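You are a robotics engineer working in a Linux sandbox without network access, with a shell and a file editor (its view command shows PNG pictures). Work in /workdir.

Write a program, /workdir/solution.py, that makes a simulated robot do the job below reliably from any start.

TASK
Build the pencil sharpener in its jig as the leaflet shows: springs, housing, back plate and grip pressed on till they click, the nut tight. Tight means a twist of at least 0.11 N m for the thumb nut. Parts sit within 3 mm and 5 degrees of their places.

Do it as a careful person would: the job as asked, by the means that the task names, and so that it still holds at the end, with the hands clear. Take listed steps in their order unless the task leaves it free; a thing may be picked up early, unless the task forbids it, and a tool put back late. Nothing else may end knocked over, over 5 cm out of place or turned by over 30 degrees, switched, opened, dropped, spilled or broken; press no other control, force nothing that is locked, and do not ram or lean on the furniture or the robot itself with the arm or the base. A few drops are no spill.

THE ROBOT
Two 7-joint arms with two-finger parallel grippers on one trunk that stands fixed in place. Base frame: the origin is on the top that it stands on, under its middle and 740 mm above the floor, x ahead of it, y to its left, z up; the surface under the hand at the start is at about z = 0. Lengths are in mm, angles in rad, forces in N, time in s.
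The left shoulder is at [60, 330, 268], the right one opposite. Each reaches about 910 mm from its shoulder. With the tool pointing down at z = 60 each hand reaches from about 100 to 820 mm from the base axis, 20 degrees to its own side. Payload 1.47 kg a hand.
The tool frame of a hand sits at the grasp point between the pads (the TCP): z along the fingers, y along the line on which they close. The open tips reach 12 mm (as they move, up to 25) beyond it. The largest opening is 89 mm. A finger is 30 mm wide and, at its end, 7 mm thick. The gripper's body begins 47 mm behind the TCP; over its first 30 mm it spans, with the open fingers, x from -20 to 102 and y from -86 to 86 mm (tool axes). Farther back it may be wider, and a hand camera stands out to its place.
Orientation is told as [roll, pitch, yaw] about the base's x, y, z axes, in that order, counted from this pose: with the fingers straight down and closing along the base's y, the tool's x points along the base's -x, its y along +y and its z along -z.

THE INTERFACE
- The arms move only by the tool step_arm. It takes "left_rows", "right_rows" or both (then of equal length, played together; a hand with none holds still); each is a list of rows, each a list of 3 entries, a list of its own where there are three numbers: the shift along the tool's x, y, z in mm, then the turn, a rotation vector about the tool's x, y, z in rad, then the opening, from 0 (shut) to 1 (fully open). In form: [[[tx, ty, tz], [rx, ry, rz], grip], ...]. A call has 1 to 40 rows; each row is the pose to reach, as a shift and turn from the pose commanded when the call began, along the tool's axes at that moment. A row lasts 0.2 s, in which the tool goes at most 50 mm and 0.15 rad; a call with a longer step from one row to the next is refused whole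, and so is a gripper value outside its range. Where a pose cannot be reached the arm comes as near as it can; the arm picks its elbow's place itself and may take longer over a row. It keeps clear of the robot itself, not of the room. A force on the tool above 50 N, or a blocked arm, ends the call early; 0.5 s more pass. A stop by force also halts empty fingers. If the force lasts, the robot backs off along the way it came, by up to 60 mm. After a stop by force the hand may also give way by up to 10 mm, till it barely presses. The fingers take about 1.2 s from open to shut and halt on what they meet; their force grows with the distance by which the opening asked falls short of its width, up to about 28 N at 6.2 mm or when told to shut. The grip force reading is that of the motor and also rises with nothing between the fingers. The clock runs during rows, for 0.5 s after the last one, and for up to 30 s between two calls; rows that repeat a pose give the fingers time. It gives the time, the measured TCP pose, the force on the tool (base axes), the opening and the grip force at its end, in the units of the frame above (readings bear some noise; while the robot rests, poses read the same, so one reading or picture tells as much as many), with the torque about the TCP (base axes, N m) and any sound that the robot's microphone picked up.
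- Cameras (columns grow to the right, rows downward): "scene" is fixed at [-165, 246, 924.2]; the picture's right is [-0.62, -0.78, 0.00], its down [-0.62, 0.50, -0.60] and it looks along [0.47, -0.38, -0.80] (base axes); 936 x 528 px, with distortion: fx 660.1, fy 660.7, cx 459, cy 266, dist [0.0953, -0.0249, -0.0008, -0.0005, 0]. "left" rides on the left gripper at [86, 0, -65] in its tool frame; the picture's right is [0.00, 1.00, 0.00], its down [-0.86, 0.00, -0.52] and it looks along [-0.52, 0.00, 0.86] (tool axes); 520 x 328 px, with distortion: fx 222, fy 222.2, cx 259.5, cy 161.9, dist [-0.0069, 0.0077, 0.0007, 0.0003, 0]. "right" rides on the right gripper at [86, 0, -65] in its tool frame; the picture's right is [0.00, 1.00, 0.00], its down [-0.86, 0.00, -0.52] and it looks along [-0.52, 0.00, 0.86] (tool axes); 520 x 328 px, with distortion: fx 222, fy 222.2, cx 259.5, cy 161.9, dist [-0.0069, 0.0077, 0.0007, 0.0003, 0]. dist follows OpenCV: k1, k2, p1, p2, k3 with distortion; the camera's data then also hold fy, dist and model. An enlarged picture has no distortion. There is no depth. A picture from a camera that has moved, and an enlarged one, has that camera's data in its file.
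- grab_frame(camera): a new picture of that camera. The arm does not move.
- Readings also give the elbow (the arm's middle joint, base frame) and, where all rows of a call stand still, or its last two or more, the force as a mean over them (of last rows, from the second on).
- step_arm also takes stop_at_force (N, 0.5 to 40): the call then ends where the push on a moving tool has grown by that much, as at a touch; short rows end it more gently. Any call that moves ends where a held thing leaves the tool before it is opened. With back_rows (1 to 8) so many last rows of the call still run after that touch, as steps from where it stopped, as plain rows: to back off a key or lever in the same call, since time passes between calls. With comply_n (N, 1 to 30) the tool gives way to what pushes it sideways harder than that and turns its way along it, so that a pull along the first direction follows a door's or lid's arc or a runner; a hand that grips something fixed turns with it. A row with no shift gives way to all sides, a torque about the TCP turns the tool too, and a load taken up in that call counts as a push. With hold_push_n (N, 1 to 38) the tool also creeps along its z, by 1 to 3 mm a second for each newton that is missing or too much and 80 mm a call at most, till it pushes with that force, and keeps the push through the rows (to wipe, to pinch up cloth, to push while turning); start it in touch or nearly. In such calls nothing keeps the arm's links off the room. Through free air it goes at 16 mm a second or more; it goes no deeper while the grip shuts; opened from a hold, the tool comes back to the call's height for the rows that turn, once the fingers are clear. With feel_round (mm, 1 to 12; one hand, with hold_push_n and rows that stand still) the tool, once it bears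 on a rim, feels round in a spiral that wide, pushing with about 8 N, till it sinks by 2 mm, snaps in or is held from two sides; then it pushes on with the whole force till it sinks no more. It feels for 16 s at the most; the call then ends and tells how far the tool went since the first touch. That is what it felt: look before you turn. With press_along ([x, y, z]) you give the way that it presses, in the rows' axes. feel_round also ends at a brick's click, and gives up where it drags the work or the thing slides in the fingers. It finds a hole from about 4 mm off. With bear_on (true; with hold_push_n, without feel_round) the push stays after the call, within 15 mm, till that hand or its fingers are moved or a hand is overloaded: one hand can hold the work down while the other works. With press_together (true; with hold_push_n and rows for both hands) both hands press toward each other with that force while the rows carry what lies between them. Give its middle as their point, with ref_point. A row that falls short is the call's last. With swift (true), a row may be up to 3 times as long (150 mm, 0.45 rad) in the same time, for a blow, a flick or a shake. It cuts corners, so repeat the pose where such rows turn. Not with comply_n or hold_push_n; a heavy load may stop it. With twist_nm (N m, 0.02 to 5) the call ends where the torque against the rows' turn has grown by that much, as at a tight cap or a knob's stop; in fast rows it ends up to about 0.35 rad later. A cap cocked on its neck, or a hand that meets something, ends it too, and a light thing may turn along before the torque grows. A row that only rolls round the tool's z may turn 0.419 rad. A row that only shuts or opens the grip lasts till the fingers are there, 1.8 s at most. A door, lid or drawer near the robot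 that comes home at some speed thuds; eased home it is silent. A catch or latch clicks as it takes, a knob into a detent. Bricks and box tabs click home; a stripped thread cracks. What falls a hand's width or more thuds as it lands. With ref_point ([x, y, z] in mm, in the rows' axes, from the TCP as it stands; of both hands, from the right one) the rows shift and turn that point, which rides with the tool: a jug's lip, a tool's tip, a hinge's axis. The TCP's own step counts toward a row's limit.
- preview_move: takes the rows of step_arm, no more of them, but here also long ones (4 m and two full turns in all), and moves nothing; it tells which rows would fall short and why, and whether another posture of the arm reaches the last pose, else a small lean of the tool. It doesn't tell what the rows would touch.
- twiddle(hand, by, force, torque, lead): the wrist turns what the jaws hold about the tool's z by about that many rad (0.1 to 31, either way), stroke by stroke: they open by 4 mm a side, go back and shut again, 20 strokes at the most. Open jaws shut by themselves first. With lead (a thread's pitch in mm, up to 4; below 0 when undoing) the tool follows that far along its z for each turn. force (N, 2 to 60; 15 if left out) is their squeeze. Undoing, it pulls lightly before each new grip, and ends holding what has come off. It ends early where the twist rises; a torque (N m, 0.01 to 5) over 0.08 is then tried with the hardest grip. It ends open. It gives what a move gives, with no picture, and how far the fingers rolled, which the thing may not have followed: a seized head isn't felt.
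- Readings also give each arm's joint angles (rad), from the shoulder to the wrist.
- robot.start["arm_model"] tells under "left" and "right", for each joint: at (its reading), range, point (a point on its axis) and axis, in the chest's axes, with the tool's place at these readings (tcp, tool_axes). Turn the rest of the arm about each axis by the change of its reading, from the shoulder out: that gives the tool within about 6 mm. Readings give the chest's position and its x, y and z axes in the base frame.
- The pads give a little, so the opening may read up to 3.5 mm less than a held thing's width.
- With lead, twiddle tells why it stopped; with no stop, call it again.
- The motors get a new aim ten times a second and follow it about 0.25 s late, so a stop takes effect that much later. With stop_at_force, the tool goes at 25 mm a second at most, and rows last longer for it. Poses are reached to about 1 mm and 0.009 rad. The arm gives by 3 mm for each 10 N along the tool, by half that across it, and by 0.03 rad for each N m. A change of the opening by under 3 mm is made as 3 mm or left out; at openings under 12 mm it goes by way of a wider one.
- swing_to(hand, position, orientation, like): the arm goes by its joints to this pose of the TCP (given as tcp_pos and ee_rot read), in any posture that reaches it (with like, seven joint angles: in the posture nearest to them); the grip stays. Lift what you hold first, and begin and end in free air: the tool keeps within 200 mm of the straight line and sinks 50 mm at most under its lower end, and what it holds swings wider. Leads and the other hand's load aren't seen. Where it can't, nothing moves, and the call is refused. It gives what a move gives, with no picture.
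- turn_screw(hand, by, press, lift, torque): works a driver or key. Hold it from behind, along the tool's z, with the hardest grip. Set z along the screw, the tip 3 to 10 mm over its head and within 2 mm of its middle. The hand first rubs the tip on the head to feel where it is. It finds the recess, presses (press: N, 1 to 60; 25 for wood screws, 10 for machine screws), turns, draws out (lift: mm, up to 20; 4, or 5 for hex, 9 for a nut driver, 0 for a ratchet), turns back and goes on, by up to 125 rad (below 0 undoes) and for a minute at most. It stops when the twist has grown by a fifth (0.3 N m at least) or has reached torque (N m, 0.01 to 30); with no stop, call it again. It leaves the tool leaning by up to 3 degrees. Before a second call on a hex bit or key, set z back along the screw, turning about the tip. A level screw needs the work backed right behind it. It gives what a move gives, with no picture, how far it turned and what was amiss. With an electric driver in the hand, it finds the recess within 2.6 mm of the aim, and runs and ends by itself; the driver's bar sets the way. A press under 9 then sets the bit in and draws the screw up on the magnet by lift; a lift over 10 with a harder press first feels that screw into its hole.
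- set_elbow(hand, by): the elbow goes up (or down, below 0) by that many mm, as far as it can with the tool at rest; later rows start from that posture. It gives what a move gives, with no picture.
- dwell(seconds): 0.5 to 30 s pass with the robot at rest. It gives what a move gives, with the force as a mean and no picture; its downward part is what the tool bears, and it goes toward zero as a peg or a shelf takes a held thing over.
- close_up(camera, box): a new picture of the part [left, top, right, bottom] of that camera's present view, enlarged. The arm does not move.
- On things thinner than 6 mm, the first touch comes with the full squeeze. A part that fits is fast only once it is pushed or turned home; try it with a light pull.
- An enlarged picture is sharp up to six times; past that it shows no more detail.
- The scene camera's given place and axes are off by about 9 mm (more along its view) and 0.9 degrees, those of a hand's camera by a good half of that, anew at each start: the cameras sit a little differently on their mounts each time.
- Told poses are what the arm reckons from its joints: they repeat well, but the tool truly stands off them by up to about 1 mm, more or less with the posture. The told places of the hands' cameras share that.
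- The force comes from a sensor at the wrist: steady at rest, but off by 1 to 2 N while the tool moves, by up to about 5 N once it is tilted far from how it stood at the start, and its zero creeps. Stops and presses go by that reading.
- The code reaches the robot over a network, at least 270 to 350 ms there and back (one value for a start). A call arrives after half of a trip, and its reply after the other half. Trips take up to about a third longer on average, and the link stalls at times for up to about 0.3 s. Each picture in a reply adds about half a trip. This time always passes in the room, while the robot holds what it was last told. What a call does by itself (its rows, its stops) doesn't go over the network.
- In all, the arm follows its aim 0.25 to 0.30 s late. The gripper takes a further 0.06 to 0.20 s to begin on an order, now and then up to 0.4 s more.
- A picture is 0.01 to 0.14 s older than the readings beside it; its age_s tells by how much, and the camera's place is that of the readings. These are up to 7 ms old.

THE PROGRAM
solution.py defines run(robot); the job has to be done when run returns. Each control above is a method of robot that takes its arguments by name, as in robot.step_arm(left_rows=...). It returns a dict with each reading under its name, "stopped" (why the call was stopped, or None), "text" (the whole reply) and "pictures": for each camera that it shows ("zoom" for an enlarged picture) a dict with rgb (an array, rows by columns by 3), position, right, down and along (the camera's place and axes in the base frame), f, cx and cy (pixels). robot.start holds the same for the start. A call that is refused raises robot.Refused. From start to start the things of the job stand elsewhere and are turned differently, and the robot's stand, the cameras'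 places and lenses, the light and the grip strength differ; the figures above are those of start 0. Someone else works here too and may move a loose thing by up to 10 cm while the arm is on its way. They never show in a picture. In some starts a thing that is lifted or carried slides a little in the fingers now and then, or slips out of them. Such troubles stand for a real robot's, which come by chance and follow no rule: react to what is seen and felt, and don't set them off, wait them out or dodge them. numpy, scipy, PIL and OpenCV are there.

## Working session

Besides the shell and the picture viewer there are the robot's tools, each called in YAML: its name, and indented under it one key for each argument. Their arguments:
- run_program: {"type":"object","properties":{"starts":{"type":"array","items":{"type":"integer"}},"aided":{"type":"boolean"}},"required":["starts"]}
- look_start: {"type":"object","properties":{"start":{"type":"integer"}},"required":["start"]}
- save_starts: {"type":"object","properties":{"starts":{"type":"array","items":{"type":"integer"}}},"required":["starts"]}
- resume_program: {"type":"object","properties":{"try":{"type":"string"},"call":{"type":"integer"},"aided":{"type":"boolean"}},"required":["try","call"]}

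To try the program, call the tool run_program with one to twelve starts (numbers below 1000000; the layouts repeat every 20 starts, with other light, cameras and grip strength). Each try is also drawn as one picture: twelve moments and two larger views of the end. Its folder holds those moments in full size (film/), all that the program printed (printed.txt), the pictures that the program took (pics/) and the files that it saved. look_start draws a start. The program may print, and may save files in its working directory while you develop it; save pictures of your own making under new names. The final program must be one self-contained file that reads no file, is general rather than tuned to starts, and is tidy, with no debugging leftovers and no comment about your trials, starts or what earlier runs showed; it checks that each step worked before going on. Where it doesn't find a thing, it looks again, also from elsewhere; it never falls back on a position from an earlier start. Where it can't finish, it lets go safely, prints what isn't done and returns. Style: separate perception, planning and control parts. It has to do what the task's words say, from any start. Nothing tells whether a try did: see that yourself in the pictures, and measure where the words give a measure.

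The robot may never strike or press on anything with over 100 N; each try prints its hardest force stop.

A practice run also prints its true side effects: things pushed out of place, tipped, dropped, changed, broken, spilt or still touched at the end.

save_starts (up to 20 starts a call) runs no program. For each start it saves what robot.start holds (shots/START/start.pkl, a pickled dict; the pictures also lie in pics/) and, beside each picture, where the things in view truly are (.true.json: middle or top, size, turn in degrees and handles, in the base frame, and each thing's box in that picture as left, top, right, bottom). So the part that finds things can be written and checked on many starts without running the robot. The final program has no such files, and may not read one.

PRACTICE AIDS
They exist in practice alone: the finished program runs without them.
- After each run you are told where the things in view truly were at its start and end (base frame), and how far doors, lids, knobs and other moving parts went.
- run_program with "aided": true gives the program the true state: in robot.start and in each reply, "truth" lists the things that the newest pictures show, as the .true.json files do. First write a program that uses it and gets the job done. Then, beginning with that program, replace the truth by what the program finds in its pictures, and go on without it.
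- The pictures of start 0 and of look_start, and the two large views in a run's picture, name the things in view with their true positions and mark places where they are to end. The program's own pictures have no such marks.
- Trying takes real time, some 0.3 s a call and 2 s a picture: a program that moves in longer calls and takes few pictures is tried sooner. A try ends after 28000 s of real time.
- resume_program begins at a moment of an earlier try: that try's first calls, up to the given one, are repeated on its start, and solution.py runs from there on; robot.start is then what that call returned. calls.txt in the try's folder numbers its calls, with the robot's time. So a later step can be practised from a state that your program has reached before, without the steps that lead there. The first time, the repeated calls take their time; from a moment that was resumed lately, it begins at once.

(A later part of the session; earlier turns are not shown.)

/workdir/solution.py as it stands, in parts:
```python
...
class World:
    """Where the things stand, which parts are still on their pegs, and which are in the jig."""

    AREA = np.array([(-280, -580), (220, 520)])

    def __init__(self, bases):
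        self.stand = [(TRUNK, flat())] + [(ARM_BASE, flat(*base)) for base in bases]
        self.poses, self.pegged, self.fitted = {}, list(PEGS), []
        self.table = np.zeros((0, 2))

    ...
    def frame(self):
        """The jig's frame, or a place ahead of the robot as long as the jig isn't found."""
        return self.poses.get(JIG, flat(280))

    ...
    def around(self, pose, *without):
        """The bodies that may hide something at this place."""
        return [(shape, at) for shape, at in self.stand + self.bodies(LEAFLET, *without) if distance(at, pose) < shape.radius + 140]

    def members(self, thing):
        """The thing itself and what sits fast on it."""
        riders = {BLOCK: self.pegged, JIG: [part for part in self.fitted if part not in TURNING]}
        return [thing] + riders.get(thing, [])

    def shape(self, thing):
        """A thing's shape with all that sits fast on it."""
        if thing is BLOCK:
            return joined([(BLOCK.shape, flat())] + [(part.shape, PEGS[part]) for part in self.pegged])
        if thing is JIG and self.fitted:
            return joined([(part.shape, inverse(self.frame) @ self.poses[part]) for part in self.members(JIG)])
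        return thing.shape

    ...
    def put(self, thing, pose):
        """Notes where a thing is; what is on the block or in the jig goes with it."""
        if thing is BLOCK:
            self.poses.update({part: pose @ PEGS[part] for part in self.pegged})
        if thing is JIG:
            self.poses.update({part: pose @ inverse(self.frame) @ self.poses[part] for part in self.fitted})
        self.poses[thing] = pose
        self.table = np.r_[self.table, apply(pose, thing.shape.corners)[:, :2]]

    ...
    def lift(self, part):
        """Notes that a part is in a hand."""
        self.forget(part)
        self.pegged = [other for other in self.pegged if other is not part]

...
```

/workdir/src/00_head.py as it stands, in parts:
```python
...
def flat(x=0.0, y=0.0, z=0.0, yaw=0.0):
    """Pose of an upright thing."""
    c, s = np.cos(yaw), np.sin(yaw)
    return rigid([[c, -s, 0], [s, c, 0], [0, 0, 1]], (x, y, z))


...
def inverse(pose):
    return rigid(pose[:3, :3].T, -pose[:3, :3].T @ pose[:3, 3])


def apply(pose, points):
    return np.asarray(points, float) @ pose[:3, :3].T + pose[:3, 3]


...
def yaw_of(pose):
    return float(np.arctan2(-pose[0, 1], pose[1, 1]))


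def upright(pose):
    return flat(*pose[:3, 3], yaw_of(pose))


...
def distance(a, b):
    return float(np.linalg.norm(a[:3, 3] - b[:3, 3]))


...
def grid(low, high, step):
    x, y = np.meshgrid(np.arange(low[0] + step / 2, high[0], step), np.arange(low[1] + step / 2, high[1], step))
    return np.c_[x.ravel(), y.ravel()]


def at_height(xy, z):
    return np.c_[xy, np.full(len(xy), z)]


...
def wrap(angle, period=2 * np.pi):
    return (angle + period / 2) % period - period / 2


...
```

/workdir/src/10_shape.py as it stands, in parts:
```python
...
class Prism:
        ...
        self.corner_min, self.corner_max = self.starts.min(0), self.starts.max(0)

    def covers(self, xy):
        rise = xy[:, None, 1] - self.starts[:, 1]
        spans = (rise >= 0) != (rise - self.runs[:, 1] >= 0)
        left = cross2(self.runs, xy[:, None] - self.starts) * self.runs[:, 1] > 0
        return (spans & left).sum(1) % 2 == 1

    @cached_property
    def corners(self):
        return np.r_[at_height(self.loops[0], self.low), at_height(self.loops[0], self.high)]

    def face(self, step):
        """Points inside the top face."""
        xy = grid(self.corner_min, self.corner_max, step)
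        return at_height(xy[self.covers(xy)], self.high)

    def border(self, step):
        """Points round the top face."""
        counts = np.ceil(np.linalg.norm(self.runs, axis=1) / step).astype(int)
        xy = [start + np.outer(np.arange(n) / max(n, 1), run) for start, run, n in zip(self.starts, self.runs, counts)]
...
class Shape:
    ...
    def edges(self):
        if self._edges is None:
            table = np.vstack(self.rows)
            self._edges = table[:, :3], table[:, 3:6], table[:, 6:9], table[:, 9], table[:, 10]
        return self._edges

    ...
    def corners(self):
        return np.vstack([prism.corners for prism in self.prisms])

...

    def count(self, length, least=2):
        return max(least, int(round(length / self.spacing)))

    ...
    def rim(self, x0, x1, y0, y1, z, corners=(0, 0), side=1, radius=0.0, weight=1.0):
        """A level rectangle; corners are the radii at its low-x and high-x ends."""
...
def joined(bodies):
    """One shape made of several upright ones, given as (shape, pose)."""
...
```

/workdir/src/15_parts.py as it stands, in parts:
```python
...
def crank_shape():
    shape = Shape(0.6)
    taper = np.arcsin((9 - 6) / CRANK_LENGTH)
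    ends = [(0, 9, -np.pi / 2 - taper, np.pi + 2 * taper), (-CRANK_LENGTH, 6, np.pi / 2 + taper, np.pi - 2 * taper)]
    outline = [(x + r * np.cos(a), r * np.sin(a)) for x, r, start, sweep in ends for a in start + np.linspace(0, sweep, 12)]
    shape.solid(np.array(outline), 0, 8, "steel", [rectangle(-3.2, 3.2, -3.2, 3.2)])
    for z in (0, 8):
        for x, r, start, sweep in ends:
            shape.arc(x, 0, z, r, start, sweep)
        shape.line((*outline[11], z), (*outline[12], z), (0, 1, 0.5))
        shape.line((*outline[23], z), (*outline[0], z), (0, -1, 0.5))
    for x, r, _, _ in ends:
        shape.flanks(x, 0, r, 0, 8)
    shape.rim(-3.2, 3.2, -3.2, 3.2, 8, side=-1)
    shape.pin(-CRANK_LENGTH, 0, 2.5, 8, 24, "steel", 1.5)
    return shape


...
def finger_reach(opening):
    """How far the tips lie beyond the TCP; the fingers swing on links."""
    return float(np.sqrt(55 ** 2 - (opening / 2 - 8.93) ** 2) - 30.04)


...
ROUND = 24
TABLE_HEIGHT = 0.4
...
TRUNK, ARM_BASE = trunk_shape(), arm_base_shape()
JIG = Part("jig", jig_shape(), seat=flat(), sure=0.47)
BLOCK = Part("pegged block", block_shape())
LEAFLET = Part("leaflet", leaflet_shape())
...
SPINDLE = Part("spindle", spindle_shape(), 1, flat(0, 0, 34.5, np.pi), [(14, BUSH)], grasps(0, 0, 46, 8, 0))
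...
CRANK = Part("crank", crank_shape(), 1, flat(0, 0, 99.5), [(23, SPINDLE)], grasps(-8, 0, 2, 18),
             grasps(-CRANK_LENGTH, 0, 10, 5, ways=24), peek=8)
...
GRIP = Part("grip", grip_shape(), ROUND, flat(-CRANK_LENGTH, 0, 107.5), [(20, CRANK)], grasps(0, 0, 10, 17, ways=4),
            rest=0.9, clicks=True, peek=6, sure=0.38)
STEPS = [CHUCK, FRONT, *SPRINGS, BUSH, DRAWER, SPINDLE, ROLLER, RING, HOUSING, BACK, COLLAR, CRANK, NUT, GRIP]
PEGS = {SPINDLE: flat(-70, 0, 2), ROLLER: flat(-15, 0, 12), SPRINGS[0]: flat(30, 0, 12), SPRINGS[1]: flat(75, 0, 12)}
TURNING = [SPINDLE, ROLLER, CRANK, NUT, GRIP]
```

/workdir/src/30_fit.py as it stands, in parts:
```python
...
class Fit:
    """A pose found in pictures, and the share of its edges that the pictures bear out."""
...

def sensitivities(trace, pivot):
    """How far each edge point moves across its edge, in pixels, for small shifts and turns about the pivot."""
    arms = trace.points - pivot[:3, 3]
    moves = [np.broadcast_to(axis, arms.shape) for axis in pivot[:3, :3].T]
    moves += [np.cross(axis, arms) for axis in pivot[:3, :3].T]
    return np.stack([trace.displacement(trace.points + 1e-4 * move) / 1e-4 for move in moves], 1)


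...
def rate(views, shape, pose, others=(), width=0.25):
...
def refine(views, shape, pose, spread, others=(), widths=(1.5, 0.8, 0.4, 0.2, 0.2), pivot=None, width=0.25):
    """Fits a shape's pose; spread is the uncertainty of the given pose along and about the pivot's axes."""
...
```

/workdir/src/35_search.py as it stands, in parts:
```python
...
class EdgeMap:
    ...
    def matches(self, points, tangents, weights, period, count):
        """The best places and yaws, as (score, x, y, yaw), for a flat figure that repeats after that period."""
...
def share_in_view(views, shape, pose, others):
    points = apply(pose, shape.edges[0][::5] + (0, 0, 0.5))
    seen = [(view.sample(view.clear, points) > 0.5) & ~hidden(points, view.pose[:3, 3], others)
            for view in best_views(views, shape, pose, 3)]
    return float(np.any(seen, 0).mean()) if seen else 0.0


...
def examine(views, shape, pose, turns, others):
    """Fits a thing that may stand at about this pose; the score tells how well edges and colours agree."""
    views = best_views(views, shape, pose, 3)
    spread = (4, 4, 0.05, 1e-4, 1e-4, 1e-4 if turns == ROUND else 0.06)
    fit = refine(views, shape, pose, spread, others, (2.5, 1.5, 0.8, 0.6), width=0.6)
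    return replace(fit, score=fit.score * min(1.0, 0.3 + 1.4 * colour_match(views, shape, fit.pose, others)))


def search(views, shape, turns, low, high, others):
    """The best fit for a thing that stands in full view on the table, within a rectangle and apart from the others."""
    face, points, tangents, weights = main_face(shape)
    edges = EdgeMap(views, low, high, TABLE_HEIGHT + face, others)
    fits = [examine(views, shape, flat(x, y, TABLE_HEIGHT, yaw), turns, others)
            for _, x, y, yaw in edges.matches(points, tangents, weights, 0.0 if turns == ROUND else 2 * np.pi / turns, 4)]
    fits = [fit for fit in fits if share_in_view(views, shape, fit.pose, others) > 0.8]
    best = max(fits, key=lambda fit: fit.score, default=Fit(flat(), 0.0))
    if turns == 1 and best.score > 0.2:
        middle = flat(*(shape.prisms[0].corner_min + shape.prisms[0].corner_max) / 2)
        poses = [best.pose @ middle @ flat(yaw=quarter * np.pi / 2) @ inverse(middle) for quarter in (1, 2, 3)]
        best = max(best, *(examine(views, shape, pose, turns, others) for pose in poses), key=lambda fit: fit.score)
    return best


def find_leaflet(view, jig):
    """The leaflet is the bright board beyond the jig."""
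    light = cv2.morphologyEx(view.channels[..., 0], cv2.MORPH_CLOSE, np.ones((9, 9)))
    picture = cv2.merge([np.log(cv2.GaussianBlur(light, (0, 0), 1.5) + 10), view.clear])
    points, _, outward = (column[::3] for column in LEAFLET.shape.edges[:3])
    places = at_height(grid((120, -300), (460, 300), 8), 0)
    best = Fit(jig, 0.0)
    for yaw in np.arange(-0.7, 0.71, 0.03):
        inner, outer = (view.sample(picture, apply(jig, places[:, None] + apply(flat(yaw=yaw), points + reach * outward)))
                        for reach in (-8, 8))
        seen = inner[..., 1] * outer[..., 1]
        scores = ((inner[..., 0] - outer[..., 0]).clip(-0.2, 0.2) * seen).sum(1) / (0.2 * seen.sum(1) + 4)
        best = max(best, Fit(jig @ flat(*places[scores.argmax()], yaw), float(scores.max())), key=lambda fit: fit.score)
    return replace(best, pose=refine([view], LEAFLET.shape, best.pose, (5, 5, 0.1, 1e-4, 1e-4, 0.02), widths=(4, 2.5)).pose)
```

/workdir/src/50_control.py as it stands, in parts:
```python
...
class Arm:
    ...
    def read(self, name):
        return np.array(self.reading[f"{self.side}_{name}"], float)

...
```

View /workdir/pics/a.png

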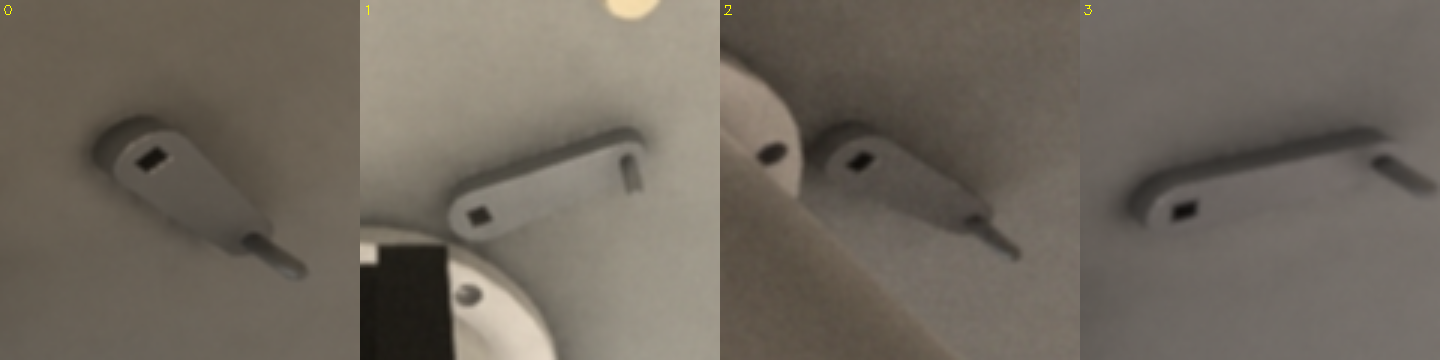

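```bash
cd /workdir && python - <<'E'
p='src/15_parts.py'; s=open(p).read()
s=s.replace("shape.rim(-3.2, 3.2, -3.2, 3.2, 8, side=-1)","shape.rim(-3.2, 3.2, -3.2, 3.2, 8, side=-1, weight=2.5)")
open(p,'w').write(s)
p='src/35_search.py'; s=open(p).read()
s=s.replace("2 * np.pi / turns, 4)]","2 * np.pi / turns, 6)]")
s=s.replace("""    fits = [examine(views, shape, flat(x, y, TABLE_HEIGHT, yaw), turns, others)
            for _, x, y, yaw in edges.matches(points, tangents, weights, 0.0 if turns == ROUND else 2 * np.pi / turns, 6)]
""","""    matches = edges.matches(points, tangents, weights, 0.0 if turns == ROUND else 2 * np.pi / turns, 6)
    fits = [examine(views, shape, flat(x, y, TABLE_HEIGHT, yaw), turns, others)
            for score, x, y, yaw in matches if score > 0.6 * matches[0][0]]
""")
open(p,'w').write(s)
E
cat > src/38_world.py <<'E'
class World:
    """Where the things stand, which parts are still on their pegs, and which are in the jig."""

    AREA = np.array([(-280, -580), (220, 520)])
    SEEN = 0.3

    def __init__(self, bases):
        self.stand = [(TRUNK, flat())] + [(ARM_BASE, flat(*base)) for base in bases]
        self.poses, self.last_seen, self.pegged, self.fitted = {}, {}, list(PEGS), []
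        self.table = np.zeros((0, 2))

    @property
    def frame(self):
        """The jig's frame, or a place ahead of the robot as long as the jig isn't found."""
        return self.poses.get(JIG, flat(280))

    @property
    def top(self):
        """The height of what is built so far."""
        return max(self.poses[part][2, 3] + part.shape.height for part in [JIG, *self.fitted])

    def bodies(self, *without):
        return [(thing.shape, pose) for thing, pose in self.poses.items() if thing not in without]

    def around(self, pose, *without):
        """The bodies that may hide something at this place."""
        return [(shape, at) for shape, at in self.stand + self.bodies(LEAFLET, *without) if distance(at, pose) < shape.radius + 140]

    def members(self, thing):
        """The thing itself and what sits fast on it."""
        riders = {BLOCK: self.pegged, JIG: [part for part in self.fitted if part not in TURNING]}
        return [thing] + riders.get(thing, [])

    def shape(self, thing):
        """A thing's shape with all that sits fast on it."""
        if thing is BLOCK:
            return joined([(BLOCK.shape, flat())] + [(part.shape, PEGS[part]) for part in self.pegged])
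        if thing is JIG and self.fitted:
            return joined([(part.shape, inverse(self.frame) @ self.poses[part]) for part in self.members(JIG)])
        return thing.shape

    def holder(self, part):
        return BLOCK if part in self.pegged else part

    def loose(self):
        """The things that stand on the table by themselves, the largest first."""
        things = [BLOCK] + [part for part in STEPS if part not in self.pegged + self.fitted]
        return sorted(things, key=lambda thing: -len(thing.shape.tops) * thing.shape.spacing ** 2)

    def put(self, thing, pose):
        """Notes where a thing is; what is on the block or in the jig goes with it."""
        if thing is BLOCK:
            self.poses.update({part: pose @ PEGS[part] for part in self.pegged})
        if thing is JIG:
            self.poses.update({part: pose @ inverse(self.frame) @ self.poses[part] for part in self.fitted})
        self.poses[thing] = self.last_seen[thing] = pose
        if abs(pose[2, 3]) < 3:
            self.table = np.r_[self.table, apply(pose, thing.shape.corners[::3])[:, :2]]

    def forget(self, thing):
        for member in self.members(thing):
            self.poses.pop(member, None)

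    def lift(self, part):
        """Notes that a part is in a hand."""
        self.forget(part)
        self.pegged = [other for other in self.pegged if other is not part]

    def cells(self):
        """Points all over the part of the table where things may stand."""
        return apply(self.frame, at_height(grid(*self.AREA, 25), 0))

    def spot(self, thing, views):
        """Searches the views for a thing whose place isn't known."""
        cells = self.cells()[:, :2]
        fit = search(views, self.shape(thing), thing.turns, cells.min(0), cells.max(0), self.stand + self.bodies())
        if fit.score > thing.sure:
            self.put(thing, flat(*fit.pose[:2, 3], TABLE_HEIGHT, yaw_of(fit.pose)))

    def review(self, views):
        """Forgets the loose things that these views don't show where they were."""
        for thing in self.loose():
            if thing in self.poses:
                shape, pose = self.shape(thing), self.poses[thing]
                others = self.around(pose, *self.members(thing))
                if share_in_view(views, shape, pose, others) > 0.8:
                    fit = examine(views, shape, pose, thing.turns, others)
                    if fit.score < 0.8 * thing.sure or distance(fit.pose, pose) > 6:
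                        self.forget(thing)

    def locate(self, thing, views, doubt):
        """Measures a thing's place from near by, given how far off it may be; tells whether it is there."""
        shape, pose = self.shape(thing), self.poses[thing]
        spread = (doubt, doubt, 0.1, 1e-4, 1e-4, 1e-4 if thing.turns == ROUND else 0.03 * doubt)
        widths = (2.5, 1.5, 0.8, 0.4, 0.2, 0.2)[0 if doubt > 2 else 1:]
        fit = refine(views, shape, pose, spread, self.around(pose, *self.members(thing)), widths)
        if fit.score > self.SEEN:
            self.put(thing, upright(fit.pose))
        return fit.score > self.SEEN

    def locate_jig(self, views, extra):
        others = extra + [(part.shape, self.poses[part]) for part in self.fitted if part in TURNING]
        fit = refine(views, self.shape(JIG), self.frame, (0.7, 0.7, 0.3, 1e-4, 1e-4, 0.003), others, (0.8, 0.4, 0.2, 0.2))
        if fit.score > self.SEEN:
            self.put(JIG, upright(fit.pose))

    def locate_fitted(self, part, views, extra):
        """Measures how a part sits in the jig.  The spindle leans in its bush and turns by itself."""
        pose = self.poses[part]
        others = extra + self.around(pose, part)
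        if part is SPINDLE:
            fit = best_of(refine(views, part.shape, pose @ flat(yaw=turn), (0.4, 0.4, 0.05, 0.015, 0.015, 0.1), others,
                                 (1.2, 0.8, 0.4, 0.2, 0.15), pivot=pose @ flat(z=10)) for turn in (0, -0.25, 0.25))
        else:
            spread = (0.5, 0.5, 0.05, 1e-4, 1e-4, 1e-4 if part.turns == ROUND else 0.03)
            fit = refine(views, part.shape, pose, spread, others, (0.8, 0.4, 0.2, 0.2))
        if fit.score > self.SEEN:
            self.poses[part] = fit.pose

    def seated(self, part, views):
        """Whether the views show a part in its seat."""
        pose = self.poses[part]
        spread = (1, 1, 0.5, 0.005, 0.03 if part is CRANK else 0.005, 1e-4 if part.turns == ROUND else 0.03)
        fit = refine(views, part.shape, pose, spread, self.around(pose, part))
        return fit.score > self.SEEN and distance(fit.pose, self.frame @ part.seat) < 2.5

    def locate_crank(self, views):
        """Finds which way the crank points; gives the angle from its place, or None."""
        seat = self.frame @ CRANK.seat
        others = self.around(seat, CRANK, GRIP)
        shape = joined([(CRANK.shape, flat())] + [(GRIP.shape, inverse(CRANK.seat) @ GRIP.seat)] * (GRIP in self.fitted))
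        guesses = [rate(views, shape, seat @ flat(yaw=yaw), others, 1.5) for yaw in np.arange(0, 2 * np.pi, 0.1)]
        fit = best_of(refine(views, shape, guess.pose, (0.5, 0.5, 0.3, 0.005, 0.03, 0.1), others)
                      for guess in sorted(guesses, key=lambda guess: -guess.score)[:4])
        if fit.score < self.SEEN:
            return None
        self.poses[CRANK] = flat(*fit.pose[:2, 3], seat[2, 3], yaw_of(fit.pose))
        if GRIP in self.fitted:
            self.poses[GRIP] = self.poses[CRANK] @ inverse(CRANK.seat) @ GRIP.seat
        return wrap(yaw_of(fit.pose) - yaw_of(seat))

    def locate_held(self, part, grasp, held, views):
        """A part's pose in the hand's frame.  It can only slide and turn in the plane of the pads."""
        hand = views[0].hand
        pose, pivot = hand @ held, hand @ flat(z=6 - finger_reach(grasp.width))
        others = self.around(pose, part)
        spread = np.array([1, 1, 0.2, 0.003, 0.01, 1e-4 if part.turns == ROUND else 0.02])
        firm = refine(views, part.shape, pose, spread, others, pivot=pivot)
        return replace(firm, pose=inverse(hand) @ firm.pose)

    def target(self, part, base, height):
        """Where a part has to go, judged by the part that it meets on its way down from that height."""
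        seat = self.frame @ part.seat
        met, last = (self.poses[other] @ inverse(other.seat) @ part.seat for other in (base, part.halts[-1][1]))
        turns_with_it = part.turns != ROUND and part.halts[-1][1].turns != ROUND
        return flat(*apply(met, (0, 0, height / 2))[:2], seat[2, 3], yaw_of(last if turns_with_it else seat))


E
python - <<'E'
p='/workdir/src/10_shape.py'; s=open(p).read()
s=s.replace('''    def count(self, length''','''    @cached_property
    def height(self):
        return float(self.corners[:, 2].max())

    def count(self, length''')
open(p,'w').write(s)
p='/workdir/src/30_fit.py'; s=open(p).read()
s=s.replace('''def sensitivities(''','''def best_of(fits):
    return max(fits, key=lambda fit: fit.score, default=Fit(flat(), 0.0))


def sensitivities(''')
open(p,'w').write(s)
p='/workdir/src/35_search.py'; s=open(p).read()
s=s.replace('''    fits = [fit for fit in fits if share_in_view(views, shape, fit.pose, others) > 0.8]
    best = max(fits, key=lambda fit: fit.score, default=Fit(flat(), 0.0))
''','''    best = best_of(fit for fit in fits if share_in_view(views, shape, fit.pose, others) > 0.8)
''').replace('''best = max(best, *(examine(views, shape, pose, turns, others) for pose in poses), key=lambda fit: fit.score)''','''best = best_of([best, *(examine(views, shape, pose, turns, others) for pose in poses)])''')
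s=s.replace('''best = max(best, Fit(jig @ flat(*places[scores.argmax()], yaw), float(scores.max())), key=lambda fit: fit.score)''','''best = best_of([best, Fit(jig @ flat(*places[scores.argmax()], yaw), float(scores.max()))])''')
open(p,'w').write(s)
E
grep -n "leaflet" runs/031_start*/printed.txt | cut -c1-200 | head -14; cat runs/031_start3/printed.txt | cut -c1-200 | head -40
```

```text
runs/031_start1/printed.txt:5:leaflet [584.48 -149.36 0.39 | 0.000 0.000 0.155] 0.7622259259223938 1.8127713203430176 {'name': 'leaflet', 'centre': [586.0, -147.0, 133.0], 'size': [420.0, 193.0, 265.0
runs/031_start13/printed.txt:5:leaflet [586.74 -33.19 0.39 | -0.000 -0.000 0.182] 0.7238436937332153 1.765596866607666 {'name': 'leaflet', 'centre': [580.0, -42.0, 133.0], 'size': [420.0, 193.0, 265.0
runs/031_start15/printed.txt:5:leaflet [539.13 -57.56 0.40 | -0.000 -0.000 0.160] 0.7751149535179138 10.876182556152344 {'name': 'leaflet', 'centre': [541.0, -64.0, 133.0], 'size': [420.0, 193.0, 265.
runs/031_start17/printed.txt:5:leaflet [545.40 -197.65 0.40 | -0.000 0.000 -0.285] 0.7632391452789307 4.788640737533569 {'name': 'leaflet', 'centre': [545.0, -203.0, 133.0], 'size': [420.0, 193.0, 265
runs/031_start18/printed.txt:5:leaflet [456.78 -235.54 0.40 | -0.000 0.000 -0.176] 0.776268482208252 3.4621191024780273 {'name': 'leaflet', 'centre': [462.0, -237.0, 133.0], 'size': [420.0, 193.0, 265
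runs/031_start19/printed.txt:5:leaflet [515.94 -25.65 0.39 | -0.000 0.000 0.003] 0.7750999927520752 2.277630090713501 {'name': 'leaflet', 'centre': [510.0, -20.0, 133.0], 'size': [420.0, 193.0, 265.0]
runs/031_start2/printed.txt:5:leaflet [512.06 -141.35 0.39 | -0.000 0.000 0.023] 0.7559059262275696 3.7839457988739014 {'name': 'leaflet', 'centre': [521.0, -139.0, 133.0], 'size': [420.0, 193.0, 265.
runs/031_start3/printed.txt:5:leaflet [528.14 41.76 0.40 | -0.000 0.000 -0.904] 0.7661677002906799 5.350298166275024 {'name': 'leaflet', 'centre': [535.0, 36.0, 133.0], 'size': [420.0, 193.0, 265.0], 
runs/031_start5/printed.txt:5:leaflet [517.77 -140.01 0.40 | 0.000 -0.000 -0.199] 0.7901623845100403 1.9039123058319092 {'name': 'leaflet', 'centre': [521.0, -139.0, 133.0], 'size': [420.0, 193.0, 265
runs/031_start6/printed.txt:5:leaflet [499.12 -232.46 0.45 | -0.000 -0.000 0.213] 0.7582699060440063 1.6848268508911133 {'name': 'leaflet', 'centre': [499.0, -226.0, 133.0], 'size': [420.0, 193.0, 265
runs/031_start7/printed.txt:5:leaflet [549.64 26.27 0.40 | 0.000 0.000 -0.007] 0.7294658422470093 1.686844825744629 {'name': 'leaflet', 'centre': [558.0, 30.0, 133.0], 'size': [420.0, 193.0, 265.0], '
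runs/031_start9/printed.txt:5:leaflet [520.36 -196.19 0.38 | 0.000 0.000 0.200] 0.7233312129974365 1.842606544494629 {'name': 'leaflet', 'centre': [516.0, -199.0, 133.0], 'size': [420.0, 193.0, 265.0]
travel [320.00 330.00 600.00 | 0.000 0.000 3.142] 1 7.4 [-0.049 -0.265  0.03   1.124  0.01   2.279 -0.01 ] 8.2
travel [300.00 0.00 330.00 | 0.000 0.000 3.142] 1 16.2 [ 0.869 -0.241  0.065  2.     0.016  1.382  0.929] 7.6
11.02346420288086 [('[276.39 129.14 0.42 | -0.000 -0.000 -0.789]', 0.69), ('[246.87 158.92 0.18 | -0.000 0.000 2.353]', 0.24), ('[246.37 88.03 0.63 | -0.000 0.000 -2.376]', 0.2), ('[190.41 215.65 -0.4
travel [262.30 143.33 330.40 | 0.000 0.000 -0.789] 1 28.8 [ 1.138  0.126  0.031  1.597 -0.005  1.421 -1.182] 6.1
leaflet [528.14 41.76 0.40 | -0.000 0.000 -0.904] 0.7661677002906799 5.350298166275024 {'name': 'leaflet', 'centre': [535.0, 36.0, 133.0], 'size': [420.0, 193.0, 265.0], 'yaw': -142.0, 'tilt': 0, 'foo
travel [353.84 235.64 160.40 | 0.000 0.000 2.353] 1 41.0 [ 1.101  0.634 -0.012  1.347  0.007  1.157  1.88 ] 7.7
travel [169.35 52.44 160.40 | 0.000 0.000 2.353] 1 46.3 [ 1.311 -0.15  -0.017  2.412 -0.005  0.876  2.087] 3.3
travel [261.60 144.04 160.40 | 0.000 0.000 2.010] 1 51.1 [ 1.147  0.223  0.023  1.965 -0.007  0.958  2.304] 3.3
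travel [261.60 144.04 160.40 | -0.000 -0.000 -2.723] 1 57.3 [ 1.133  0.222  0.038  1.967 -0.01   0.956  0.761] 3.3
travel [261.60 144.04 160.40 | 0.000 0.000 -1.173] 1 63.2 [ 1.176  0.218 -0.005  1.972 -0.003  0.949 -0.798] 3.6
travel [261.60 144.04 160.40 | 0.000 0.000 0.377] 1 69.0 [ 1.075  0.22   0.101  1.97  -0.031  0.951 -2.328] 3.6
cal [266.53 130.05 0.40 | -0.001 -0.002 -0.786] 0.6860839612260298 [-0.72 8.44 3.31 | 0.001 0.001 -0.003]
vp 0.8493094444274902 175.94799785763507
travel [422.29 43.03 330.00 | 0.000 0.000 0.058] 1 77.7 [ 0.833  0.143 -0.035  1.576  0.003  1.422 -2.403] 4.9
vp 0.8483972549438477 83.5249799307778
no route [-234.96 -59.81 330.00 | 0.000 0.000 0.458]
no route [-234.96 -59.81 330.00 | 0.000 0.000 -0.742]
no route [-153.84 -134.12 330.00 | 0.000 0.000 0.458]
no route [-323.44 21.24 330.00 | 0.000 0.000 0.458]
no route [-323.44 21.24 330.00 | 0.000 0.000 -0.742]
no route [-153.84 -134.12 330.00 | 0.000 0.000 1.658]
travel [165.08 -59.71 330.00 | 0.000 0.000 1.942] 1 90.9 [ 1.124 -0.651  0.056  2.318  0.033  1.47   2.361] 6.9
vp 0.7481856346130371 51.58800016219732
travel [248.43 154.66 330.00 | 0.000 0.000 1.942] 1 99.1 [ 1.134  0.145  0.072  1.574 -0.01   1.424  2.405] 3.8
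```

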